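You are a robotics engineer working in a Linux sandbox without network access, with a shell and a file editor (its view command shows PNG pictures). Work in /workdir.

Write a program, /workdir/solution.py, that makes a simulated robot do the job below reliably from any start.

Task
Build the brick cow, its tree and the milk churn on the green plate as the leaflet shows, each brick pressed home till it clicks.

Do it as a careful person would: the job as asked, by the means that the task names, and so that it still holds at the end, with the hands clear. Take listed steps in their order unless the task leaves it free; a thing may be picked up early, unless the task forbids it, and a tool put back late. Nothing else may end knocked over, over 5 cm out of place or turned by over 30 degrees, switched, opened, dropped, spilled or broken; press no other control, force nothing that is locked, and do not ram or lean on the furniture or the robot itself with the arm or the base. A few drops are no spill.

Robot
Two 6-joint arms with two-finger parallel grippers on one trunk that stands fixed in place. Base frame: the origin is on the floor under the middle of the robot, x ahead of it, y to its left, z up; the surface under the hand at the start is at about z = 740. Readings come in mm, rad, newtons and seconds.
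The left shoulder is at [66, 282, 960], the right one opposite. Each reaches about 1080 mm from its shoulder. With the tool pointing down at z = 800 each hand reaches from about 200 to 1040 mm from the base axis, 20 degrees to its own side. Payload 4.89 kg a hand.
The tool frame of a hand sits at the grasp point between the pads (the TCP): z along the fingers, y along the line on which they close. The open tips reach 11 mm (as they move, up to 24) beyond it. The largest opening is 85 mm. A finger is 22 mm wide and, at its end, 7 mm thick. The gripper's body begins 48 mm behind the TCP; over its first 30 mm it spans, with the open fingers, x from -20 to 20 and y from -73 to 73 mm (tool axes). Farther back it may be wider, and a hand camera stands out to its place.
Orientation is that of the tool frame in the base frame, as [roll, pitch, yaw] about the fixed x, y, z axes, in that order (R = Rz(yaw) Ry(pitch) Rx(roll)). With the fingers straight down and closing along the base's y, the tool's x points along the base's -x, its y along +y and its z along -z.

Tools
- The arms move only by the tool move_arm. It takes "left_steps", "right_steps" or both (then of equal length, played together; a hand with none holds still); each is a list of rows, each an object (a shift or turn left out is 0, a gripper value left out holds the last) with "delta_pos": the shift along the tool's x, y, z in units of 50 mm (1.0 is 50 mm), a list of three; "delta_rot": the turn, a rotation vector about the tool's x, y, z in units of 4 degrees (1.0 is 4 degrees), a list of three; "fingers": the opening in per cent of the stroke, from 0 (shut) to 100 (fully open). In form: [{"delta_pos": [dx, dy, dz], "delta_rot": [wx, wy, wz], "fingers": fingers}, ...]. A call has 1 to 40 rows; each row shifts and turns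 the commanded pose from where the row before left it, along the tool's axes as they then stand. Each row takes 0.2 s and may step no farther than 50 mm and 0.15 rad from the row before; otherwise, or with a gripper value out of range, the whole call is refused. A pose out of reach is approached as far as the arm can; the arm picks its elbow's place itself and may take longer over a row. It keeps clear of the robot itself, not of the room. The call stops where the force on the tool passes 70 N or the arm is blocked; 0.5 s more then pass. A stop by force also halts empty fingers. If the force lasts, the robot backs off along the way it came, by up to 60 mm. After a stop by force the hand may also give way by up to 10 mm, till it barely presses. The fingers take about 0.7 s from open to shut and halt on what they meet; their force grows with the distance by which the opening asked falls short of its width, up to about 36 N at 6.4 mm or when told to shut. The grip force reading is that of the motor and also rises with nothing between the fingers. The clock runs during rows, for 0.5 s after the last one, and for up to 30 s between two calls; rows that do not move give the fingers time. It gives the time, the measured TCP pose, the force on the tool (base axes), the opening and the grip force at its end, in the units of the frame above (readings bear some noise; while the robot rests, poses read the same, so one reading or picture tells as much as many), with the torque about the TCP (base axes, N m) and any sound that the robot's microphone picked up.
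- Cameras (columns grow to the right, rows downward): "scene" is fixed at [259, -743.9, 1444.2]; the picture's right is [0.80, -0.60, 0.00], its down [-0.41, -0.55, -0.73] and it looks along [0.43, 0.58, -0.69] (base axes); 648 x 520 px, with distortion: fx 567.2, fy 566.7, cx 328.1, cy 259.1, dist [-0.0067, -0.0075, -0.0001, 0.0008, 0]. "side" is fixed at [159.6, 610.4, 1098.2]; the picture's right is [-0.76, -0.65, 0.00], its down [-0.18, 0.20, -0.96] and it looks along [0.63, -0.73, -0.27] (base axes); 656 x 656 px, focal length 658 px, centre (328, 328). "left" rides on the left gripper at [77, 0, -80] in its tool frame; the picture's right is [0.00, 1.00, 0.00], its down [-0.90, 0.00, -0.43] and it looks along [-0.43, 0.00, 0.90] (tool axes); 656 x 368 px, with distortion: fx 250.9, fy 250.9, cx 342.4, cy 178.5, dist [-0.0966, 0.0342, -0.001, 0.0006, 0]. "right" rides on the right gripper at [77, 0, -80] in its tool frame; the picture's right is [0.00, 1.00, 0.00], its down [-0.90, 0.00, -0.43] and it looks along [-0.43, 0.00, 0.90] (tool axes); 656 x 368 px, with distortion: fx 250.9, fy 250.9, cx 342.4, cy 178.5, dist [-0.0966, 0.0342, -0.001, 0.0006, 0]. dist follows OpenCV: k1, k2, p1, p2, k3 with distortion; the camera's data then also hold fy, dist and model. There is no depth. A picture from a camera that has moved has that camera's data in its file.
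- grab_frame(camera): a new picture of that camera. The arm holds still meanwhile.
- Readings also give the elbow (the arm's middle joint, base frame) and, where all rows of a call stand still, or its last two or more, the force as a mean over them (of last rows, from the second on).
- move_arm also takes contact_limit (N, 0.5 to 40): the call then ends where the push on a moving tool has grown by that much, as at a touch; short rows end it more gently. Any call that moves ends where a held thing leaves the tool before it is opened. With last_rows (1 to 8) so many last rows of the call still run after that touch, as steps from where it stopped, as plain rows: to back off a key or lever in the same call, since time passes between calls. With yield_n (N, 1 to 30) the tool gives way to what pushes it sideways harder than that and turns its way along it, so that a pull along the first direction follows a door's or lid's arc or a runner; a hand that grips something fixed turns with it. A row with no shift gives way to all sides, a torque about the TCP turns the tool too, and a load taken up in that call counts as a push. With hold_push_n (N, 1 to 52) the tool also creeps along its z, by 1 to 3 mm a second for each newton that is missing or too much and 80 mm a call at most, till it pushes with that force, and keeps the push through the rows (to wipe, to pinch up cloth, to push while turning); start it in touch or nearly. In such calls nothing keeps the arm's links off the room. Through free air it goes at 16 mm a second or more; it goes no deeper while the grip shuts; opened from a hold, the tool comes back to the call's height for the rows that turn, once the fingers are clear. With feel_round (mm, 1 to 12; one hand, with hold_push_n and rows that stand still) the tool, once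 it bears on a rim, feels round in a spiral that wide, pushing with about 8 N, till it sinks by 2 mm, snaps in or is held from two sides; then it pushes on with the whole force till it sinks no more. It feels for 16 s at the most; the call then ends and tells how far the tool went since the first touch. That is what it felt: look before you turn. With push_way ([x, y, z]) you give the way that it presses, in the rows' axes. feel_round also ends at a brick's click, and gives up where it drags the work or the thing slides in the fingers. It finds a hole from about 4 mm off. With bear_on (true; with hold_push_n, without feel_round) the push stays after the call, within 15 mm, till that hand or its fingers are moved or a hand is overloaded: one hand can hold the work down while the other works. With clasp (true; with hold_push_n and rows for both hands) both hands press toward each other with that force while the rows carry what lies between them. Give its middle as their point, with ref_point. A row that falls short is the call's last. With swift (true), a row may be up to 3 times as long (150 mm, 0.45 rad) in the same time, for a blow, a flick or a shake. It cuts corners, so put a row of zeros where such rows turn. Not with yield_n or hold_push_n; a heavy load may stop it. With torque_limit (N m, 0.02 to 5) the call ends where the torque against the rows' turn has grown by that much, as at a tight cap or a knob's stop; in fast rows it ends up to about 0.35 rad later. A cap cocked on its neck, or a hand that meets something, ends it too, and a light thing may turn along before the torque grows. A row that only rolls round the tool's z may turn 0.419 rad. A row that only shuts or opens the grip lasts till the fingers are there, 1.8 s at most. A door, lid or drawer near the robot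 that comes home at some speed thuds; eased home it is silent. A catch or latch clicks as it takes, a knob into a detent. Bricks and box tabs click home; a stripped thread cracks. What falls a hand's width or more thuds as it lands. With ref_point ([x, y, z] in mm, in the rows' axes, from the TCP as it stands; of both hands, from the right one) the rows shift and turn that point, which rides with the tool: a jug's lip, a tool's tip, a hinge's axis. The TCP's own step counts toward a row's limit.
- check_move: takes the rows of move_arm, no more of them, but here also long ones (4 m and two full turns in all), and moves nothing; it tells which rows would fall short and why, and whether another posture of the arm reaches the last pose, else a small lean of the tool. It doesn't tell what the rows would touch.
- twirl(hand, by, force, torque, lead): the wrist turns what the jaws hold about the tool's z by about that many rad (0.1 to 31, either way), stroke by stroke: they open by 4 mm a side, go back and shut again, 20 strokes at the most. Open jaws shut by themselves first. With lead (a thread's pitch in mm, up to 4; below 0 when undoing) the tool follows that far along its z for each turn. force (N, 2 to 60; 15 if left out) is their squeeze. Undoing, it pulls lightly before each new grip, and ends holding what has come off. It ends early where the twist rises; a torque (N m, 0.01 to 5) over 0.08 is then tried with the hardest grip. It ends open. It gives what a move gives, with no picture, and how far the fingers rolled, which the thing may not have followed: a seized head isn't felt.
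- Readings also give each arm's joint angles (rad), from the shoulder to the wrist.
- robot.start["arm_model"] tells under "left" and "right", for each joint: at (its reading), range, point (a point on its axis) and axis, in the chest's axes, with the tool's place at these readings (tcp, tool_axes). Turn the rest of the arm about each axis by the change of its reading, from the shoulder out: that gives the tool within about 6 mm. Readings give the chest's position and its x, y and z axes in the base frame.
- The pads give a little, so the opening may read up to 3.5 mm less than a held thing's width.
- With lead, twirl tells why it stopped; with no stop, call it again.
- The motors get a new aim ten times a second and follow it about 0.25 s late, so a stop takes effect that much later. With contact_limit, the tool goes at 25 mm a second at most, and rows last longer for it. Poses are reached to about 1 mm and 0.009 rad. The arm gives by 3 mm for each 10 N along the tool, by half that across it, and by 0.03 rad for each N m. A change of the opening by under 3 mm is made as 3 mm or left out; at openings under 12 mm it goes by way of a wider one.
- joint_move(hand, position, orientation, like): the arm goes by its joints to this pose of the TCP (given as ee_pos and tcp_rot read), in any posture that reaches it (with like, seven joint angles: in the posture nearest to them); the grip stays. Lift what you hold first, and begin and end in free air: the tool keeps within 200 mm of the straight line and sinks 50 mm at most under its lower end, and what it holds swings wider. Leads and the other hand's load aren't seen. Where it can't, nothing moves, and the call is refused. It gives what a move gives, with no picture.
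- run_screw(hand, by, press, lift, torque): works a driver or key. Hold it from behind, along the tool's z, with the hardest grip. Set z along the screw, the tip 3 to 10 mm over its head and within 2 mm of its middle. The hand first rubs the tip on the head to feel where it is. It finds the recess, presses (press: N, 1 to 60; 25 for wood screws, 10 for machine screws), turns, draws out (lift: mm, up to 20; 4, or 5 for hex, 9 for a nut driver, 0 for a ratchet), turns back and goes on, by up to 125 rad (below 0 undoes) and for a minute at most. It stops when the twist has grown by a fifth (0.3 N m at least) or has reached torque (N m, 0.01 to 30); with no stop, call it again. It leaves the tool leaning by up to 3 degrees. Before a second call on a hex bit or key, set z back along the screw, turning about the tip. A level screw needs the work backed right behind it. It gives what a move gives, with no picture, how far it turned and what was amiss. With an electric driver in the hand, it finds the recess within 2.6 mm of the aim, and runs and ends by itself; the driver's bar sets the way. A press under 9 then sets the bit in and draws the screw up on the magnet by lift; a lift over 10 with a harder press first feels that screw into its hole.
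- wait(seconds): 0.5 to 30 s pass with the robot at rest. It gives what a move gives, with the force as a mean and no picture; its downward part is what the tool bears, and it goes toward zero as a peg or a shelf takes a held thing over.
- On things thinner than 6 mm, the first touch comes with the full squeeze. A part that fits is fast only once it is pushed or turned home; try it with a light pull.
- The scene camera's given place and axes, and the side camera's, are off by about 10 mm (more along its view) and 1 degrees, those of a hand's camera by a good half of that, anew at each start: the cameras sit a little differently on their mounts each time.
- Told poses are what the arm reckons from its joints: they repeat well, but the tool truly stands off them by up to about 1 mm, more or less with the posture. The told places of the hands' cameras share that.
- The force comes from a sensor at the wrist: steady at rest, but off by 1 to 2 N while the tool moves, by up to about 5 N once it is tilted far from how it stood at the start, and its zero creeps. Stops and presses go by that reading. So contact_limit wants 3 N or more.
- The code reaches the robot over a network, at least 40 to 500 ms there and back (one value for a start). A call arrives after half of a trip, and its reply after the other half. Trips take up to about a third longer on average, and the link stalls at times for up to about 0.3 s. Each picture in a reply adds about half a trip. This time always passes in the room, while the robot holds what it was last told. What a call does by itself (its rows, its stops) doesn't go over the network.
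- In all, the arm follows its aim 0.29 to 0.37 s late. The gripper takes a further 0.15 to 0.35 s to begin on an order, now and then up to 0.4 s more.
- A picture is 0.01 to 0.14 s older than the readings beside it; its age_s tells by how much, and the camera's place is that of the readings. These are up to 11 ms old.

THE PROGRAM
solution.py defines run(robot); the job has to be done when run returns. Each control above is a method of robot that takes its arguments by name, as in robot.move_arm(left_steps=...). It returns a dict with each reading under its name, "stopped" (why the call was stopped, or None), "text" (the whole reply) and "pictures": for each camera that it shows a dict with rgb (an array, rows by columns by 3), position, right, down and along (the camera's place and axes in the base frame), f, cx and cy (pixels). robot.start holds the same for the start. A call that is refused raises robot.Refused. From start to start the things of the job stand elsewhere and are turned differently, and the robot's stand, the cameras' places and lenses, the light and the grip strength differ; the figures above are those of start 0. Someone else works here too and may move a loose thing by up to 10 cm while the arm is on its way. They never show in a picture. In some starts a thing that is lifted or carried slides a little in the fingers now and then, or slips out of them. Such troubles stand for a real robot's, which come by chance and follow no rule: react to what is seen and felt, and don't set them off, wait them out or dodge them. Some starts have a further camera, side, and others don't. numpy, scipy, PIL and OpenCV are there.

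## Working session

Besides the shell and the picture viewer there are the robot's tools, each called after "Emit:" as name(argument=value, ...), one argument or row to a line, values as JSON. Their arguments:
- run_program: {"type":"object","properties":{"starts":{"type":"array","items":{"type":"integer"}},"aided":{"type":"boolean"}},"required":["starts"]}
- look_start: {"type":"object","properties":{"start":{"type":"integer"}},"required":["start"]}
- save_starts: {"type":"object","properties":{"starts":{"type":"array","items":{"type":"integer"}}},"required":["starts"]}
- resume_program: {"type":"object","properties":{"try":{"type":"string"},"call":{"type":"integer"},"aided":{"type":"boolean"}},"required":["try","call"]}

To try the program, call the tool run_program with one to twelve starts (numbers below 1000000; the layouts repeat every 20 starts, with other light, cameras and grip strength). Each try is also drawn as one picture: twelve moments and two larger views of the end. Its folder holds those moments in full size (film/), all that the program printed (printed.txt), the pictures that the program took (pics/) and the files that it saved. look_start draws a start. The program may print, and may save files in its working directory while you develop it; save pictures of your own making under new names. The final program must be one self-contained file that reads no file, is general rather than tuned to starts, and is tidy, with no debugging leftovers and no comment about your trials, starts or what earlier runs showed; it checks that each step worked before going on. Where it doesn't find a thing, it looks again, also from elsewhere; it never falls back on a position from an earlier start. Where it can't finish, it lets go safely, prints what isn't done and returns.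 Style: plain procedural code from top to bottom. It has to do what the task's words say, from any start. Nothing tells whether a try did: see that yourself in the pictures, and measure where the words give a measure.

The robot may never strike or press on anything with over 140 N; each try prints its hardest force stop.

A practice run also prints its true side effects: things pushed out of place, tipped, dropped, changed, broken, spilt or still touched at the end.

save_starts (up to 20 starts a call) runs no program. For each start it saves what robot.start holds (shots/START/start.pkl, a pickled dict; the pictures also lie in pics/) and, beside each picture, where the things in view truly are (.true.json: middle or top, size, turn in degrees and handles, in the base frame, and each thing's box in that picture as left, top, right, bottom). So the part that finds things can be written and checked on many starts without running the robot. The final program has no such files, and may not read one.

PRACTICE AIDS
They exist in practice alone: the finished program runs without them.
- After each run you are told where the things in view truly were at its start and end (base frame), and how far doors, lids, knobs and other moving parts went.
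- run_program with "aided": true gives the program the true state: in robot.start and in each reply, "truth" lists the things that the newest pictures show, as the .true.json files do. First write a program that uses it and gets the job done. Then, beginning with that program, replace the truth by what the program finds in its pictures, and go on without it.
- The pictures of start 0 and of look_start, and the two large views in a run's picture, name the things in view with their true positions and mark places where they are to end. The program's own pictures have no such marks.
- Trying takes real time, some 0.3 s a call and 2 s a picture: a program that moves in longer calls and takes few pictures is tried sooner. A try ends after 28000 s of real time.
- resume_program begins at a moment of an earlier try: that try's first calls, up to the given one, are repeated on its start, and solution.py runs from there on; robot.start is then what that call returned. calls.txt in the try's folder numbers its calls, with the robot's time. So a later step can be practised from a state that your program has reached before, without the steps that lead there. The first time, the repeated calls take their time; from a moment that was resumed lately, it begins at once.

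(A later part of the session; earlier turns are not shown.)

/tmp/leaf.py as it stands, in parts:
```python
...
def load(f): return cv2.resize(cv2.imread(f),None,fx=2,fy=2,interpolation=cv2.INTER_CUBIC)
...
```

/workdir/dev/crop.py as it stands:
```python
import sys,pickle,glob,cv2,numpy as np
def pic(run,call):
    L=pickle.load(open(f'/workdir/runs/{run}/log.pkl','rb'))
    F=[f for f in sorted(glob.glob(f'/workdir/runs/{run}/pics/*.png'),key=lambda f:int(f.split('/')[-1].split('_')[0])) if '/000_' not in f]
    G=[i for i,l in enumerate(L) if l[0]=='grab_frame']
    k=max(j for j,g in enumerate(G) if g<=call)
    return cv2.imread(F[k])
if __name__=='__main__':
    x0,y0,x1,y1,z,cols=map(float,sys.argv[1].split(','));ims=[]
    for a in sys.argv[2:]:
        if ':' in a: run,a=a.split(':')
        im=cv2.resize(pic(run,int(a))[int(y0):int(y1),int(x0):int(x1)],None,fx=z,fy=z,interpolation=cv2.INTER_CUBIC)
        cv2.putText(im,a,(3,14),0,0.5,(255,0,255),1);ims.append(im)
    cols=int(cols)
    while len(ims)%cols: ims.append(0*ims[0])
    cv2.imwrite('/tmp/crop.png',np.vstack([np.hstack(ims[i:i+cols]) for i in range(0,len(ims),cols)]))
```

```bash
cd /workdir; cat src/3_see.py
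```

```text
# ---------------------------------------------------------------- pictures

# Log colour against the bare table: red over green, blue over green and brightness, each with its spread.
TINTS = {
    'table': ((0.02, -0.02, -0.15), (0.07, 0.085, 0.45)),
    'pale': ((-0.09, 0.29, -0.15), (0.07, 0.08, 0.45)),
    'black': ((-0.02, 0.20, -1.90), (0.10, 0.14, 0.35)),
    'brown': ((0.43, -0.30, -1.30), (0.12, 0.17, 0.35)),
    'red': ((1.45, 0.07, -1.20), (0.30, 0.20, 0.40)),
    'pink': ((0.35, 0.42, -0.10), (0.14, 0.12, 0.35)),
    'yellow': ((0.32, -1.25, -0.80), (0.13, 0.35, 0.40)),
    'lime': ((-0.33, -1.25, -0.70), (0.10, 0.35, 0.40)),
    'green': ((-1.30, -0.58, -1.20), (0.28, 0.20, 0.45)),
}


def tint_of(rgb):
    logs = np.log(cv2.GaussianBlur(rgb, (0, 0), 1.0) + 12)
    return np.dstack([logs[..., 0] - logs[..., 1], logs[..., 2] - logs[..., 1], logs.mean(-1)])


def look(hand):
    """Takes a picture and keeps with it the pose of the tool and the colour class of each pixel."""
    picture = state['robot'].grab_frame(camera=hand)['pictures'][hand]
    axes = np.array([picture['right'], picture['down'], picture['along']]).T
    rgb = picture['rgb'].astype(np.float32)
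    tint = tint_of(rgb)
    wood = tint[(abs(tint[..., 0] - 0.17) < 0.17) & (abs(tint[..., 1] + 0.42) < 0.25) & (tint[..., 2] > 4)]
    if len(wood) > 3000:
        state['wood'][hand] = np.median(wood[wood[:, 2] >= np.median(wood[:, 2])], axis=0)
    tint -= state['wood'][hand]
    misfit = [(((tint - np.float32(mean)) / np.float32(spread)) ** 2).sum(-1) + 2 * np.log(np.prod(spread))
              for mean, spread in TINTS.values()]
    view = {'hand': hand, 'opening': reading(hand, 'gripper_width'),
            'tool': frame(reading(hand, 'ee_pos'), Rotation.from_matrix(axes @ CAMERA_MOUNT[:3, :3].T)),
            'image': cv2.GaussianBlur(16 * np.sqrt(rgb + 4), (0, 0), 0.6), 'colour': np.uint8(np.argmin(misfit, axis=0)),
            'focal': np.array([picture['f'], picture.get('fy', picture['f'])]),
            'centre': np.array([picture['cx'], picture['cy']]), 'dist': np.array(picture.get('dist', np.zeros(5)))}
    return masked(view)


def camera_of(view):
    return view['tool'] @ state['mount'][view['hand']]


def pixels(view, points):
    """Where points of the camera's own frame fall in the picture."""
    depth = np.maximum(points[..., 2], 1e-3)
    x, y = np.clip(points[..., 0] / depth, -2, 2), np.clip(points[..., 1] / depth, -2, 2)
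    k1, k2, p1, p2, k3 = view['dist']
    r = x * x + y * y
    radial = 1 + r * (k1 + r * (k2 + r * k3))
    bent = [x * radial + 2 * p1 * x * y + p2 * (r + 2 * x * x), y * radial + p1 * (r + 2 * y * y) + 2 * p2 * x * y]
    return np.stack(bent, -1) * view['focal'] + view['centre']


def sample(image, uv):
    uv = uv.astype(np.float32)
    return cv2.remap(image, uv[..., 0], uv[..., 1], cv2.INTER_LINEAR)


def covered(view, bodies):
    """The pixels that these convex bodies cover, each given by its corners."""
    mask = np.zeros(view['colour'].shape, np.uint8)
    for corners in bodies:
        points = carry(inv(camera_of(view)), (corners[:, None] + corners[None]).reshape(-1, 3) / 2)
        if points[:, 2].min() > 0:
            cv2.fillConvexPoly(mask, cv2.convexHull(pixels(view, points).round().astype(np.int32)), 1)
    return mask


def masked(view, parts=()):
    """The view, with all that the gripper and these parts cover marked as unseen."""
    boxes = [carry(view['tool'], box_corners(*box)) for box in gripper_boxes(view['opening'])[:7]]
    mask = 1 - covered(view, boxes + [part_corners(*part) for part in parts])
    return {**view, 'seen': cv2.erode(mask, np.ones((5, 5), np.uint8), borderValue=0).astype(np.float32)}


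def painted(view, colour):
    return (view['colour'] == list(TINTS).index(colour)).astype(np.float32)


def from_above(views, xs, ys, z, layers):
    """Resamples each view on a level grid; gives the mean of layers(view, uv), the nearest views counting most."""
    grid = np.stack(np.meshgrid(xs, ys, [z], indexing='ij'), -1)[:, :, 0]
    total, weights = 0.0, np.zeros(grid.shape[:2], np.float32)
    for view in views:
        camera = camera_of(view)
        steep = (camera[2, 3] - z) / np.linalg.norm(grid - camera[:3, 3], axis=-1)
        if steep.max() > 0.6:
            uv = pixels(view, carry(inv(camera), grid))
            weight = (sample(view['seen'], uv) > 0.99) * np.maximum(steep - 0.55, 0) ** 2
            if weight.any():
                total = total + layers(view, uv) * weight[..., None]
                weights += weight
    return (total / np.maximum(weights, 1e-9)[..., None]).astype(np.float32), weights


# ---------------------------------------------------------------- finding parts

def ring_layer(view, uv, inner, outer, reach):
    """How much each spot looks like the middle of a bright ring round a dark hole, from -1 to 1."""
    grey, half = sample(view['image'], uv).mean(-1), int(reach)
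    radius = np.hypot(*np.mgrid[-half:half + 1, -half:half + 1])
    disc = (radius < reach) / np.float32((radius < reach).sum())
    ring = np.tanh(radius - inner) - np.tanh(radius - outer)
    ring -= (ring * disc).sum()
    ring /= np.sqrt((ring ** 2 * disc).sum())
    variance = cv2.filter2D(grey ** 2, -1, disc) - cv2.filter2D(grey, -1, disc) ** 2
    return (cv2.filter2D(grey, -1, ring * disc) / np.sqrt(np.maximum(variance, 0) + 6))[..., None]


def top_layers(view, uv, colour):
    """The edges' direction as cosine and sine of its double, and 1 or -1 for having the colour or not."""
    image = sample(view['image'], uv)
    gx, gy = np.gradient(image, axis=(0, 1))
    strength = (gx * gx + gy * gy).sum(-1) + 60
    return np.dstack([(gx * gx - gy * gy).sum(-1) / strength, 2 * (gx * gy).sum(-1) / strength,
                      2 * sample(painted(view, colour), uv) - 1])


def filling(views, kind, pose):
    """How many more of the pixels in a part's outline show its colour than the bare table."""
    return sum(((painted(view, KINDS[kind][0]) - painted(view, 'table')) * view['seen']
                * covered(view, [carry(pose, hull_points(kind))])).sum() for view in views)


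def scan(views, kind, places, z, yaws=None):
    """Tries an upright part at each place and yaw. Gives the best one's merit, its share of full evidence and its pose.

    A slope's top looks the same both ways round, so its outline decides that."""
    colour, shape, _, _, height = KINDS[kind]
    reach = np.linalg.norm(half_size(kind))
    if yaws is None:
        yaws = np.arange(0, symmetry(kind), 2.5 / reach)
    low = np.floor(places.min(0) - reach - 12)
    xs, ys = (np.arange(a, b + reach + 12) for a, b in zip(low, places.max(0)))
    holes = from_above(views, xs, ys, z + height + STUD_HEIGHT, lambda view, uv: ring_layer(view, uv, *STUD_RING) - 0.25)[0]
    tops = from_above(views, xs, ys, z + height, lambda view, uv: top_layers(view, uv, colour))[0]
    if tops.shape[-1] < 3:
        return 0.0, 0.0, flat(*places[0], z)
    holes, (cosine, sine, dye) = holes.ravel(), tops.reshape(-1, 3).T.copy()
    studs, (rim, normals) = studs_of(kind), top_outline(kind)
    face = (lattice(*KINDS[kind][2:4])[:, None] + 6 * circle(4)).reshape(-1, 2)
    face = face[outside(kind, face) < -1]
    index = np.round(places - low).astype(int) @ [len(ys), 1]
    best = (-np.inf, None)
    for yaw in yaws:
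        turn = flat(0, 0, 0, yaw)[:2, :2].T
        at_studs, at_rim, at_face = (index[:, None] + np.round(points @ turn).astype(int) @ [len(ys), 1]
                                     for points in (studs, rim, face))
        double = 2 * (np.arctan2(normals[:, 1], normals[:, 0]) + yaw)
        score = 2 * holes[at_studs].sum(1) + 0.12 * dye[at_face].sum(1)
        score += 0.08 * (cosine[at_rim] @ np.cos(double) + sine[at_rim] @ np.sin(double) - 0.35 * len(rim))
        if score.max() > best[0]:
            best = (score.max(), flat(*places[score.argmax()], z, yaw))
    share = max(best[0], 0) / (1.5 * len(studs) + 0.12 * len(face) + 0.052 * len(rim))
    if shape == 'slope':
        return best[0] * share, share, max(best[1], best[1] @ flat(-PITCH, 0, 0, np.pi), key=lambda pose: filling(views, kind, pose))
    return best[0] * share, share, best[1]


def square_round(xy, span):
    steps = np.arange(-span, span + 1)
    return np.round(xy[:2]) + np.stack(np.meshgrid(steps, steps), -1).reshape(-1, 2)


def edge_model(kind, pose=np.eye(4)):
    """A part's stud holes and top outline as rows of point, outward normal and 1 for a hole."""
    studs, height = studs_of(kind), KINDS[kind][4]
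    ring = circle(8 if kind == PLATE else 16)
    rows = [(*(stud + HOLE_RADIUS * n), height + STUD_HEIGHT, *n, 0, 1) for stud in studs for n in ring]
    rows = np.array(rows + [(*point, height, *n, 0, 0) for point, n in zip(*top_outline(kind))])
    return np.c_[carry(pose, rows[:, :3]), rows[:, 3:6] @ pose[:3, :3].T, rows[:, 6]]


def in_sight(model, eye, parts):
    """Which points of an edge model no body or stud of the parts hides from the eye."""
    free = np.ones(len(model), bool)
    for kind, pose in parts:
        points, height = carry(inv(pose), model[:, :3]), KINDS[kind][4]
        rays = carry(inv(pose), eye) - points
        rays /= np.maximum(rays[:, 2:], 1e-3)
        for level in np.linspace(0, height, 6):
            rise = level - points[:, 2:]
            free &= (rise[:, 0] < 0.5) | (outside(kind, points + rise * rays) > 2)
        for level in height + STUD_HEIGHT * np.array([0.01, 0.5, 1]):
            rise = level - points[:, 2:]
            gaps = np.linalg.norm((points + rise * rays)[:, None, :2] - studs_of(kind), axis=-1).min(1)
            free &= (rise[:, 0] < 0.01) | (gaps > STUD_RADIUS + 1)
    return free


def find_edges(view, model, pose, reach):
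    """Seeks each model point's edge along its normal. Gives the spots, the normals in the picture and the strengths."""
    points, normals, hole = model[:, :3], model[:, 3:6], model[:, 6:] > 0
    uv = pixels(view, carry(pose, points))
    along = pixels(view, carry(pose, points + 0.1 * np.cross([0, 0, 1], normals))) - uv
    across = np.c_[-along[:, 1], along[:, 0]] / np.maximum(np.linalg.norm(along, axis=1, keepdims=True), 1e-9)
    steps = np.arange(-reach - 1, reach + 1.01, 0.5)
    profile = sample(view['image'], uv[:, None] + steps[:, None] * across[:, None])
    slope, steps = profile[:, 2:] - profile[:, :-2], steps[2:-2]
    slope = np.where(hole, slope.sum(-1) / np.sqrt(3), np.linalg.norm(slope, axis=-1))
    before, here, after = slope[:, :-2], slope[:, 1:-1], slope[:, 2:]
    peaks = ((here >= before) & (here > after)) * here
    best = (np.arange(len(uv)), np.argmax(peaks * np.exp(-0.5 * (steps / reach) ** 2), axis=1))
    offset = steps[best[1]] + 0.25 * (before - after)[best] / np.minimum((before - 2 * here + after)[best], -1e-6)
    seen = sample(view['seen'], uv[None])[0] > 0.99
    return uv + offset[:, None] * across, across, np.where(peaks[best] > 2, peaks[best], 0) * seen, seen


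def fit(view, parts, pivot, slack, reaches=(3, 2, 1.5, 1.5), within=np.inf):
    """Moves the parts as one till their edges lie on the picture's, by about the slack of each of the pivot's six axes.

    Gives that move about the pivot, and the share of the visible points that found their edge.
    Two further unknowns take up how much the blur widens holes and outlines."""
    parts = [(kind, inv(pivot) @ pose) for kind, pose in parts]
    start = inv(camera_of(view)) @ pivot
    model = np.vstack([edge_model(*part) for part in parts])
    model = model[np.linalg.norm(model[:, :3], axis=1) < within]
    model = model[in_sight(model, inv(start)[:3, 3], parts)]
    unknowns, widening = np.zeros(8), np.array([model[:, 6], 1 - model[:, 6]])
    if len(model) < 8:
        return unknowns[:6], 0.0
    hold = np.diag(0.5 / np.maximum([*slack, 0.3, 0.3], 1e-7) ** 2)
    for reach in reaches:
        spots, across, strength, seen = find_edges(view, model, start @ nudge(unknowns), reach)
        for _ in range(3):
            miss, *moved = [((pixels(view, carry(start @ nudge(unknowns + step), model[:, :3])) - spots) * across).sum(1)
                            for step in 1e-4 * np.eye(7, 8, -1)]
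            slopes = np.vstack([(np.array(moved) - miss) / 1e-4, widening])
            miss += unknowns[6:] @ widening
            weighted = slopes * np.minimum(strength / 12, 1) / (1 + (4 * miss / reach) ** 2)
            unknowns -= np.linalg.solve(weighted @ slopes.T + hold, weighted @ miss + hold @ unknowns)
    return unknowns[:6], ((strength > 0) & (abs(miss) < 0.8)).sum() / max(seen.sum(), 20)


def colour_layers(view, uv):
    return np.dstack([sample(painted(view, colour), uv) for colour in TINTS])


def colour_map(views):
    """The colour that most views give to each cell of the table's grid; -1 where none sees it."""
    shares, weights = from_above(views, GRID_X, GRID_Y, state['table'] + 12, colour_layers)
    return np.where(weights > 0, shares.argmax(-1), -1)


def patches(mask, least):
    """The cells of each connected patch of the grid that covers at least so many square mm, the largest first."""
    count, labels, stats, _ = cv2.connectedComponentsWithStats(np.uint8(mask))
    found = [np.nonzero(labels == k) for k in range(1, count) if 4 * stats[k, 4] >= least]
    return sorted((np.c_[GRID_X[i], GRID_Y[j]] for i, j in found), key=len, reverse=True)


def cell_of(xy):
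    return np.searchsorted(GRID_X[:-1], xy[..., 0]), np.searchsorted(GRID_Y[:-1], xy[..., 1])


def plate_in(colours):
    """The rough pose of a green patch of the plate's size, or None."""
    for cells in patches(colours == list(TINTS).index('green'), 12000):
        middle, sides, angle = cv2.minAreaRect(np.float32(cells))
        if abs(np.sort(sides)[::-1] - 2 * half_size(PLATE)).max() < 25:
            return flat(*middle, state['table'], np.radians(angle + 90 * (sides[1] > sides[0])))
    return None


def rim_agrees(view, plate):
    """Whether the plate's green ends where this pose says; the studs alone look the same one stud farther on."""
    points, normals = top_outline(PLATE)
    wrong = 0
    for colour, by in (('table', -9), ('green', 9)):
        uv = pixels(view, carry(inv(camera_of(view)) @ plate, np.c_[points + by * normals, np.full(len(points), 5)]))[None]
        wrong += ((sample(painted(view, colour), uv) > 0.5) & (sample(view['seen'], uv) > 0.99)).sum()
    trace('rim', wrong)  # DEV
    return wrong < 15


def leaflet_foot(colours):
    """For each y of the grid, the x at which the leaflet or the wall begins."""
    solid = np.uint8((colours > 0) & (colours != list(TINTS).index('brown')))
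    cv2.fillConvexPoly(solid, cv2.convexHull(np.int32(cell_of(part_corners(PLATE, state['plate']))[::-1]).T.copy()), 0)
    solid = cv2.morphologyEx(solid, cv2.MORPH_CLOSE, np.ones((3, 3)))
    cv2.drawContours(solid, cv2.findContours(solid, cv2.RETR_EXTERNAL, cv2.CHAIN_APPROX_SIMPLE)[0], -1, 1, -1)
    foot = np.full(len(GRID_Y), 2 * GRID_X[-1])
    for cells in patches(cv2.morphologyEx(solid, cv2.MORPH_OPEN, np.ones((25, 25)), borderValue=0), 10000):
        if np.ptp(cells[:, 1]) > 280 and cells[:, 0].mean() > state['plate'][0, 3]:
            np.minimum.at(foot, cell_of(cells)[1], cells[:, 0])
    return cv2.erode(foot[None], np.ones((1, 21)))[0]


def middles(kind, cells):
    """The spots, 1 mm apart, that lie deep enough in a patch to be the middle of such a part."""
    low = cells.min(0) - 6
    mask = np.zeros(np.int32(cells.max(0) - low + 7), np.uint8)
    mask[tuple(np.int32(cells - low).T)] = 1
    mask = cv2.morphologyEx(cv2.dilate(mask, np.ones((3, 3))), cv2.MORPH_CLOSE, np.ones((7, 7)))
    return low + np.argwhere(cv2.distanceTransform(mask, cv2.DIST_L2, 3) > 0.6 * half_size(kind).min())


def beyond(cells, kind, pose):
    """The cells that lie clear of an upright part."""
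    return cells[outside(kind, carry(inv(pose), np.c_[cells, np.zeros(len(cells))])) > 6]


def readings_of(views, colour, cells):
    """Splits what is new in a patch into parts. For each, gives the merit and pose of every kind that it could be."""
    found = []
    for part in state['loose']:
        cells = beyond(cells, part['kind'], part['pose'])
    while len(cells) > 30:
        tries = {kind: scan(views, kind, places, state['table']) for kind in KINDS if KINDS[kind][0] == colour
                 for places in [middles(kind, cells)] if len(places)}
        tries = {kind: (merit, pose) for kind, (merit, share, pose) in tries.items() if share > 0.3}
        if not tries:
            break
        best = max(tries, key=lambda kind: tries[kind][0])
        merit, pose = tries[best]
        found.append({kind: one for kind, one in tries.items()
                      if one[0] > 0.7 * merit and outside(best, (inv(pose) @ one[1])[:2, 3]) < 0})
        cells = beyond(cells, best, pose)
    return found


def has_room(kind, pose):
    """Whether a part that stands like this is clear of the plate and the other parts, so that it can't be leaning on them."""
    points = carry(pose, np.c_[top_outline(kind)[0], top_outline(kind)[0][:, 0] * 0])
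    return all(outside(other, carry(inv(place), points)).min() > 3 for other, place in obstacles() if place[2, 3] < state['table'] + 3)


def still_there(views, part):
    yaws = heading(part['pose']) + np.array([-0.04, 0, 0.04])
    return scan(views, part['kind'], square_round(part['pose'][:2, 3], 2), part['pose'][2, 3], yaws)[1] > 0.45


def take_stock(views):
    """Renews the list of parts that stand upright on the table in the area that the views show well."""
    views = [masked(view, built_parts()) for view in views]
    colours = colour_map(views)
    shown = cv2.erode(cv2.morphologyEx(np.uint8(colours >= 0), cv2.MORPH_CLOSE, np.ones((61, 61))), np.ones((35, 35))) > 0
    state['loose'] = [part for part in state['loose'] if not shown[cell_of(part['pose'][:2, 3])] or still_there(views, part)]
    found = []
    for index, colour in list(enumerate(TINTS))[1:-1]:
        mask = np.uint8((colours == index) & (GRID_X[:, None] < state['foot']))
        for cells in patches(cv2.morphologyEx(mask, cv2.MORPH_OPEN, np.ones((4, 4))), 120):
            if len(cells) < 2500 and shown[cell_of(cells.mean(0))]:
                found += readings_of(views, colour, cells)
    wanted = missing()
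    merits = np.array([[one.get(kind, (0,))[0] for kind in wanted] for one in found]).reshape(len(found), len(wanted))
    for row, column in zip(*linear_sum_assignment(merits, maximize=True)):
        if merits[row, column] > 0 and has_room(wanted[column], found[row][wanted[column]][1]):
            state['loose'].append({'kind': wanted[column], 'pose': found[row][wanted[column]][1]})
    trace('stock', len(found), len(state['loose']), 'of', 20 - len(state['built']), missing())  # DEV
```

```bash
cd /workdir; cat dev/seatdrop.py; cat dev/sum.sh; cat dev/tr.sh; ls runs | tail -30
```

```text
# ---------------------------------------------------------------- dev: drops over the seat
_line_up, _add = line_up, add_part
RNG = np.random.default_rng(0)
FAULT = {}
def add_part(step):
    global RNG
    if len(state['built']) == 0:
        RNG = np.random.default_rng(int(state['plate'][0, 3] * 100) + 1)
        FAULT.update(drop=set(RNG.choice(20, 3, replace=False)) | {12, 16})
    return _add(step)
def line_up(pose, away, studs):
    n = len(state['built'])
    if n not in FAULT['drop']:
        return _line_up(pose, away, studs)
    FAULT['drop'].discard(n)
    held = state['held']; hand, to_tool = held['hand'], inv(held['grip'])
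    h = RNG.choice([7, 10.5, 20, 35]); sh = RNG.choice([0, 0, 0, 16]) if n in (0, 1, 15, 16) else 0
    if n in (12, 16): h, sh = 7, 0
    else: h, sh = RNG.choice([35, 50, 70]), RNG.choice([-1, 1]) * RNG.uniform(8, 22)
    at = pose @ flat(*3.5 * away * (h > 8) + (0, sh), h, 0.022 * (h > 8)) @ to_tool
    move(hand, raised(at, max(state['aim'][hand][2, 3] - at[2, 3], 3))); move(hand, at, step=10)
    trace('!FAULT drop from', h, 'shift', sh, held['kind'])
    set_fingers(hand, held['width'] + 8); move(hand, raised(at, 30)); set_fingers(hand, 0)
    return False
#!/bin/bash
# summary of a batch
for r in /workdir/runs/$1_*; do
echo "$(basename $r) grip $(grep gripped $r/trace.txt | head -1 | awk '{print $4}') clicks $(grep reply $r/trace.txt | grep -o click | wc -l) pops $(grep reply $r/trace.txt | grep -o pop | wc -l) thuds $(grep reply $r/trace.txt | grep -o thud | wc -l) t $(tail -1 $r/trace.txt | cut -d' ' -f1): $(grep ' !' $r/trace.txt | grep -v '!voted\|!lying\|!search' | sed 's/^\([0-9]*\)|[0-9]* !/\1 /; s/ \[.*//; s/ width.*//' | tr '\n' ';' | cut -c1-400)"
done
#!/bin/bash
awk -F'|' -v a=$2 -v b=$3 '$1+0>=a && $1+0<=b && NF>1' /workdir/runs/$1/trace.txt | sed 's/the force on the tool changed.*/touch/; s/(the readings.*//; s/; the commanded.*//' | cut -c1-150
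022_start58
022_start59
022_start60
022_start64
022_start66
022_start67
023_start61
023_start62
023_start63
023_start65
023_start68
023_start69
023_start70
023_start71
024_start71
024_start72
024_start73
024_start74
024_start75
024_start76
024_start77
024_start78
025_start71
025_start73
025_start76
025_start78
025_start79
025_start80
025_start81
025_start82
```

```bash
cd /workdir; dev/tr.sh 025_start71 680 700; echo; dev/tr.sh 025_start79 570 585; echo; grep -h "sight" runs/025_*/trace.txt | wc -l; for r in runs/025_*; do grep -A1 " sight " $r/trace.txt | grep -B1 '!search' | grep sight | sed "s|^|$(basename $r) |" | cut -c1-150; done; cat dev/rec.py dev/trace.py dev/replay.py
```

```text
680|1253 PLAN 14 yellow round right direct 0.55 at [693.00 -151.00] grasp [0.00 0.00 -90.01] tilt 0.00
682|1257 sight yellow round scan 0.88 fit 0.70 moved [-0.17 -0.09 -0.07 0.00]
686|1264 gripped 15.70 43.90 off [0.23 -0.24 -0.54 -0.04 -0.06 0.11] seen [0.52 -0.02 0.00] 0.18 free [0.31 0.01 0.78]
688|1268 !search [693.00 -151.00]

571|821 !FAULT drop from 7 shift 0 pink slope
576|829 !dropped pink slope
578|830 sight pink slope scan 0.18 fit 1.00 moved [-1.14 0.32 -0.03 -0.00]
578|830 !search [489.40 57.10]

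233
025_start71 185|327 sight white 2x6 scan 0.00 fit 0.34 moved [0.37 -6.66 -0.10 -0.28]
025_start71 504|939 sight brown 2x4 scan 0.00 fit 0.41 moved [20.32 -0.17 -0.09 3.33]
025_start71 829|1539 sight brown round scan 0.18 fit 0.48 moved [-1.57 -1.67 0.27 -22.06]
025_start73 141|245 sight white 2x2 scan 0.00 fit 0.52 moved [-2.24 -18.24 -0.21 0.47]
025_start73 201|345 sight white 2x2 scan 0.58 fit 0.50 moved [-0.32 1.86 0.28 0.04]
025_start73 658|1082 sight yellow round scan 0.15 fit 0.35 moved [-4.98 22.01 -0.15 -0.00]
025_start76 142|229 sight white 2x2 scan 0.00 fit 0.44 moved [-0.76 0.72 -0.00 -14.68]
025_start76 306|488 sight white 2x6 scan 0.03 fit 0.36 moved [-9.08 -0.99 0.03 -0.85]
025_start76 1001|1636 sight yellow round scan 0.13 fit 0.60 moved [2.31 -17.29 0.07 -0.00]
025_start78 320|472 sight white 2x4 scan 0.00 fit 0.43 moved [-14.60 -1.18 -0.47 0.03]
025_start79 83|122 sight black 2x2 scan 0.80 fit 0.96 moved [0.85 -0.07 -0.05 -1.07]
025_start79 159|229 sight white 2x2 scan 0.00 fit 0.44 moved [-3.00 2.65 -0.01 -13.23]
025_start79 316|450 sight brown 2x3 scan 0.00 fit 0.54 moved [-14.39 -1.59 0.35 0.26]
025_start79 436|628 sight white 2x4 plate scan 0.83 fit 1.00 moved [3.42 10.14 0.87 1.03]
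025_start79 578|830 sight pink slope scan 0.18 fit 1.00 moved [-1.14 0.32 -0.03 -0.00]
025_start80 103|151 sight black 2x2 scan 0.00 fit 0.31 moved [-9.97 -21.48 0.01 10.11]
025_start80 296|421 sight red 2x3 scan 0.00 fit 0.39 moved [-16.51 3.39 0.19 -1.49]
025_start80 310|434 sight red 2x3 scan 0.41 fit 0.53 moved [0.57 1.59 0.70 1.61]
025_start80 626|866 sight yellow round scan 0.13 fit 0.72 moved [13.06 17.50 -0.06 -0.00]
025_start80 861|1217 sight lime 4x4 plate scan 0.00 fit 0.37 moved [0.26 21.80 -0.25 -2.22]
025_start81 305|466 sight brown 2x2 scan 0.00 fit 0.41 moved [-4.07 1.22 -0.17 -3.77]
025_start81 522|798 sight white 2x4 plate scan 0.20 fit 0.48 moved [13.78 0.46 -0.71 1.33]
025_start81 888|1397 sight pink slope scan 0.02 fit 0.47 moved [2.12 1.31 -0.04 -180.00]
025_start82 172|266 sight white 2x2 scan 0.00 fit 0.42 moved [-0.30 -1.56 0.06 -17.95]
025_start82 232|349 sight white 2x2 scan 0.47 fit 0.52 moved [1.67 -0.93 -0.42 -0.22]
025_start82 904|1394 sight brown round scan 0.34 fit 0.44 moved [-8.26 2.99 -0.10 -1.64]

# ---------------------------------------------------------------- dev recorder
import pickle as _pickle, traceback as _tb, time as _time
_run = run
LOG = []
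class _Rec:
    def __init__(s, robot):
        s.robot = robot; s.start = robot.start; s.Refused = robot.Refused
        LOG.append(('start', {}, s.slim(robot.start)))
    def slim(s, r):
        r = {k: v for k, v in r.items() if k != 'text'}
        r['pictures'] = {c: {k: v for k, v in p.items() if k != 'rgb'} for c, p in r.get('pictures', {}).items()}
        return r
    def __getattr__(s, name):
        def call(**kw):
            try:
                r = getattr(s.robot, name)(**kw)
            except s.Refused as e:
                LOG.append((name, kw, {'refused': str(e)})); raise
            LOG.append((name, kw, s.slim(r)))
            return r
        return call
def run(robot):
    t0 = _time.time()
    try:
        _run(_Rec(robot))
    except Exception:
        _tb.print_exc()
        print(_tb.format_exc()[-600:])
    _pickle.dump(LOG, open('log.pkl', 'wb'))
    open('trace.txt', 'w').write('\n'.join(TRACE))
    print('calls', len(LOG), 'real s', round(_time.time() - t0))

TRACE = []
def trace(*a):
    def f(x):
        if isinstance(x, np.ndarray): return '[' + ' '.join('%.2f' % v for v in x.ravel()) + ']'
        if isinstance(x, (float, np.floating)): return '%.2f' % x
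        return str(x)
    TRACE.append('%d|%d ' % (len(LOG) - 1, state['reply']['clock']) + ' '.join(f(x) for x in a))
    if a[0].startswith('!'): print(TRACE[-1])
def deg6(T): return six_of(T) * [1, 1, 1, 57.3, 57.3, 57.3]
import pickle,glob,cv2,numpy as np,types,re
class Done(Exception): pass
class Fake:
    class Refused(Exception): pass
    def __init__(s,run,stop=None):
        d='/workdir/runs/'+run
        s.L=pickle.load(open(d+'/log.pkl','rb'));s.i=0;s.start=s.L[0][2];s.k=0;s.stop=stop
        s.F=[f for f in sorted(glob.glob(d+'/pics/*.png'),key=lambda f:int(f.split('/')[-1].split('_')[0])) if '/000_' not in f]
    def __getattr__(s,name):
        def call(**kw):
            s.i+=1
            if s.i>=len(s.L) or s.i==s.stop: raise Done()
            n,k,r=s.L[s.i]; assert n==name,(s.i,n,name)
            if n=='grab_frame':
                r={**r,'pictures':{c:{**p,'rgb':cv2.imread(s.F[s.k])[...,::-1].copy()} for c,p in r['pictures'].items()}};s.k+=1
            return r
        return call
def module(path):
    src=open(path).read().split('# ---------------------------------------------------------------- dev recorder')[0]
    m=types.ModuleType('m');exec(compile(src,path,'exec'),m.__dict__);m.trace=lambda *a:None;return m
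def current():
    src=''.join(open(f).read() for f in sorted(glob.glob('/workdir/src/[1-9]_*.py')))+open('/workdir/dev/trace.py').read()
    m=types.ModuleType('m');exec(compile(src,'cur','exec'),m.__dict__);m.trace=lambda *a:None;return m
def replay(run,patch=None,stop=None):
    m=module(f'/workdir/runs/{run}/solution.py');f=Fake(run,stop)
    if patch: patch(m,f)
    try: m.run(f)
    except Done: pass
    return m,f
```

```bash
cd /workdir; dev/tr.sh 025_start79 78 110; echo; for r in runs/02[0-5]_*; do grep -A1 "sight yellow" $r/trace.txt | grep gripped | awk '{for(i=1;i<=NF;i++) if($i=="free") print $(i-1)}'; done | sort -n | tr '\n' ' '; echo;  for r in runs/02[0-5]_*; do grep -A1 "sight black" $r/trace.txt | grep gripped | awk '{for(i=1;i<=NF;i++) if($i=="free") print $(i-1)}'; done | sort -n | tr '\n' ' '
```

```text
81|97 calibrated right [0.38 -1.52 -10.11 0.52 -0.20 0.13] plate [504.20 24.96 740.72 -0.04 0.19 178.55] worst [0.03 0.11 0.07 0.17 0.24 0.15 0.08]
81|97 stock 20 20 of 20 []
81|97 PLAN 0 black 2x2 right direct 0.40 at [559.00 -204.00] grasp [0.00 0.00 -90.01] tilt 0.00
83|122 sight black 2x2 scan 0.80 fit 0.96 moved [0.85 -0.07 -0.05 -1.07]
88|131 !search [559.00 -204.00]
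100|142 stock 1 20 of 20 []
100|142 PLAN 0 black 2x2 right direct 0.40 at [547.00 -286.00] grasp [0.00 0.00 -90.01] tilt 0.00
102|145 sight black 2x2 scan 0.73 fit 0.91 moved [0.78 -0.46 -0.29 1.91]
106|151 gripped 31.60 27.90 off [-0.20 -0.49 -0.10 -0.28 0.15 -0.12] seen [0.38 0.01 0.02] 0.74 free [2.89 -2.26 -2.00]
109|157 held dx -0.03 [-0.08 -0.03] 0.90 free [0.71 -0.15 -0.87]
109|157 plate [0.08 -0.32 0.12 0.05 -0.03 0.02] fit 1.00
109|157 rim 0
109|157 seat [-0.01 0.01 0.01]

0.18 0.32 0.36 0.38 0.41 0.43 0.45 0.50 0.50 0.52 0.52 0.55 0.55 0.59 0.59 0.59 0.59 0.59 0.62 0.64 0.64 0.64 0.64 0.64 0.64 0.67 0.67 0.68 0.68 0.68 0.68 0.68 0.68 0.68 0.68 0.70 0.71 0.73 0.73 0.73 0.73 0.73 0.73 0.73 0.76 0.76 0.76 0.77 0.77 0.77 0.77 0.77 0.77 0.77 0.77 0.77 0.77 0.77 0.77 0.77 0.77 0.77 0.77 0.81 0.81 0.81 0.82 0.82 0.82 0.82 0.82 0.82 0.82 0.82 0.82 0.82 0.83 0.86 0.86 0.86 0.86 0.86 0.86 0.86 0.86 0.86 0.86 0.86 0.86 0.86 0.86 0.86 0.86 0.86 0.86 0.90 0.90 0.91 0.91 0.91 0.91 0.91 0.91 0.91 0.95 0.95 0.95 0.95 0.95 0.95 0.95 1.00 1.00 1.00 1.00 1.00 
0.48 0.51 0.54 0.56 0.56 0.56 0.56 0.57 0.57 0.58 0.58 0.59 0.59 0.60 0.60 0.61 0.62 0.63 0.63 0.64 0.65 0.65 0.65 0.65 0.65 0.66 0.66 0.66 0.66 0.67 0.67 0.68 0.69 0.69 0.69 0.70 0.70 0.70 0.70 0.70 0.70 0.70 0.70 0.71 0.71 0.71 0.71 0.71 0.71 0.72 0.72 0.72 0.72 0.73 0.73 0.73 0.73 0.73 0.73 0.73 0.73 0.73 0.73 0.73 0.74 0.74 0.74 0.74 0.74 0.75 0.76 0.76 0.76 0.76 0.76 0.77 0.77 0.77 0.77 0.77 0.77 0.78 0.78 0.78 0.78 0.78 0.78 0.78 0.79 0.79 0.79 0.79 0.79 0.79 0.79 0.80 0.80 0.80 0.80 0.81 0.81 0.81 0.82 0.82 0.82 0.82 0.83 0.83 0.83 0.83 0.83 0.83 0.84 0.84 0.84 0.84 0.85 0.85 0.85 0.86 0.87 0.87 0.87 0.88 0.88 0.88 0.89 0.91 0.93 0.93 0.94 0.95 0.96 
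```

```bash
cd /workdir; python3 - <<'E'
import pickle,numpy as np
L=pickle.load(open('runs/025_start79/log.pkl','rb'))
for i in range(82,90):
    n,k,r=L[i]
    print(i,n,r.get('stopped'),r.get('heard'),r.get('right_ee_pos'),r.get('right_gripper_width'),r.get('right_wrist_force'))
E
dev/tr.sh 025_start71 684 730 | cut -c1-160; python3 dev/crop.py 200,100,480,368,2,3 025_start71:686 025_start79:578 025_start79:83
```

```text
82 move_arm None None [613.1, -211.2, 815.5] 46.4 [-0.9, 0.6, 0.3]
83 grab_frame None None None None None
84 move_arm None None [558.4, -203.0, 796.0] 46.1 [-0.1, 0.4, 0.2]
85 move_arm None None [558.7, -203.2, 770.5] 46.1 [-0.9, 0.4, 0.2]
86 move_arm None None [558.6, -203.3, 770.6] 0.0 [-0.9, 0.7, 0.6]
87 move_arm None None [558.6, -203.3, 770.5] 45.6 [-0.9, 0.6, 0.4]
88 move_arm None None [559.3, -203.2, 814.9] 45.6 [-0.5, 0.1, -0.4]
89 move_arm None None [490.1, -284.0, 930.7] 85.2 [0.0, 0.7, -0.1]
686|1264 gripped 15.70 43.90 off [0.23 -0.24 -0.54 -0.04 -0.06 0.11] seen [0.52 -0.02 0.00] 0.18 free [0.31 0.01 0.78]
688|1268 !search [693.00 -151.00]
701|1284 stock 0 6 of 6 []
701|1284 !voted yellow round [694.16 -149.68 747.64] 1.92
713|1312 !standing yellow round yellow round [693.00 -151.00]
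713|1312 PLAN 14 yellow round right direct 0.81 at [693.00 -151.00] grasp [0.00 0.00 60.00] tilt 0.00
716|1325 sight yellow round scan 0.72 fit 0.86 moved [-0.54 -0.44 -0.02 0.00]
720|1332 gripped 15.70 43.60 off [-0.18 0.18 0.41 0.31 -0.02 -0.18] seen [0.07 -0.04 -0.00] 0.86 free [-0.06 1.30 -3.74]
723|1340 held dx -0.21 [0.09 -0.00] 0.86 free [-0.00 0.28 -1.28]
723|1340 plate [-0.12 -0.15 0.03 -0.02 -0.03 -0.01] fit 0.95
723|1340 rim 0
723|1340 seat [0.16 0.12 -0.01]
726|1346 hover [-0.30 0.51 7.35 0.26 -0.20 0.03] 0.59 0.00
728|1348 hover [0.51 -0.03 7.05 -0.09 -0.13 0.20] 0.51 0.00
730|1351 hover [0.24 0.14 7.25 -0.10 0.20 -0.08] 0.28 0.00
```

View /tmp/crop.png

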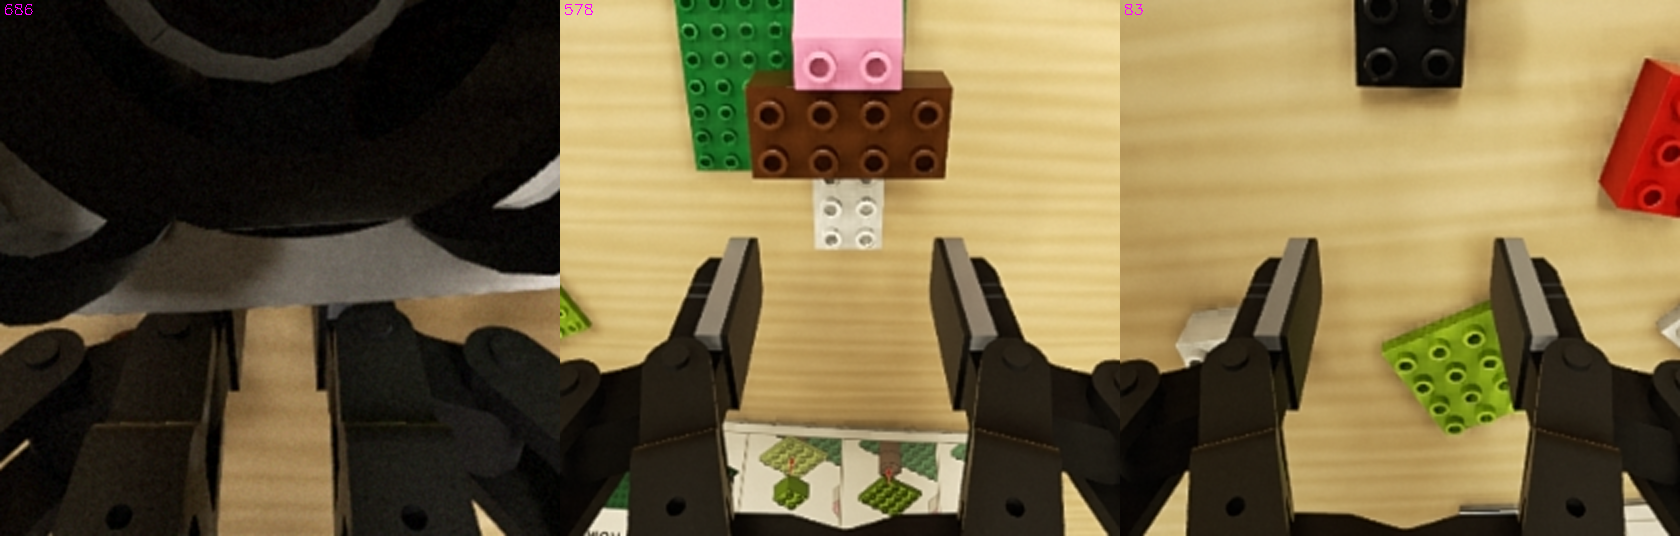

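```bash
cd /workdir; python3 dev/crop.py 0,0,656,368,1,2 025_start71:682 025_start71:686 025_start71:720 025_start79:578; python3 - <<'E'
import pickle,numpy as np
L=pickle.load(open('runs/025_start71/log.pkl','rb'))
for i in range(681,690):
    n,k,r=L[i]
    print(i,n,list(k),r.get('stopped'),r.get('right_ee_pos'),r.get('right_tcp_rot'),r.get('right_joint angles'),r.get('left_ee_pos'),r.get('right_wrist_force'), r.get('right_elbow'))
E
grep -h 'calibrated' runs/025_start71/trace.txt
```

```text
681 move_arm ['right_steps'] None [747.8, -151.9, 814.8] [-3.14, -0.002, 3.138] [0.19, 0.766, 0.0, 1.367, 2.133, 1.573, 0.192] [498.6, 539.2, 1000.9] [-0.1, 0.3, 0.5] [347.9, -357.0, 1265.9]
682 grab_frame ['camera'] None None None None None None None
683 move_arm ['right_steps'] None [693.0, -151.4, 796.6] [-3.14, 0.0, 3.138] [0.206, 0.693, 0.0, 1.564, 2.255, 1.573, 0.209] [498.6, 539.1, 1000.9] [-0.6, -0.3, 1.5] [324.0, -357.9, 1287.0]
684 move_arm ['right_steps', 'contact_limit'] None [693.4, -151.4, 769.8] [-3.14, 0.0, 3.138] [0.206, 0.735, 0.0, 1.574, 2.307, 1.573, 0.209] [498.7, 539.1, 1000.9] [-1.1, -0.4, 0.6] [336.9, -355.1, 1275.1]
685 move_arm ['right_steps'] None [693.3, -151.4, 769.7] [-3.14, 0.0, 3.138] [0.206, 0.735, 0.0, 1.574, 2.307, 1.573, 0.209] [498.7, 539.1, 1000.9] [-1.0, 0.1, 0.4] [336.9, -355.1, 1275.1]
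686 grab_frame ['camera'] None None None None None None None
687 move_arm ['right_steps'] None [693.3, -151.4, 769.7] [-3.14, 0.0, 3.138] [0.206, 0.735, 0.0, 1.574, 2.307, 1.573, 0.209] [498.7, 539.1, 1000.9] [-1.3, 0.0, 0.6] [336.9, -355.1, 1275.1]
688 move_arm ['right_steps'] None [692.3, -151.3, 815.1] [-3.14, 0.0, 3.138] [0.206, 0.665, 0.0, 1.557, 2.22, 1.573, 0.209] [498.7, 539.1, 1000.8] [0.3, 0.1, 0.0] [315.1, -360.0, 1295.0]
689 move_arm ['right_steps'] None [692.2, -151.4, 884.9] [-3.14, 0.0, 3.138] [0.206, 0.574, 0.0, 1.501, 2.075, 1.573, 0.209] [498.8, 539.1, 1000.8] [0.3, 0.5, -0.7] [285.1, -366.0, 1316.8]
66|96 calibrated left [3.77 6.08 -1.09 0.04 0.21 -0.22] plate [585.89 -72.46 739.65 -0.06 -0.16 92.85] worst [0.12 0.12 0.09 0.07 0.15 0.04 0.08]
81|127 calibrated right [2.82 7.23 7.06 -0.03 -0.51 0.59] plate [585.92 -72.56 739.64 -0.09 -0.16 92.83] worst [0.13 0.12 0.14 0.17 0.14 0.09 0.08]
```

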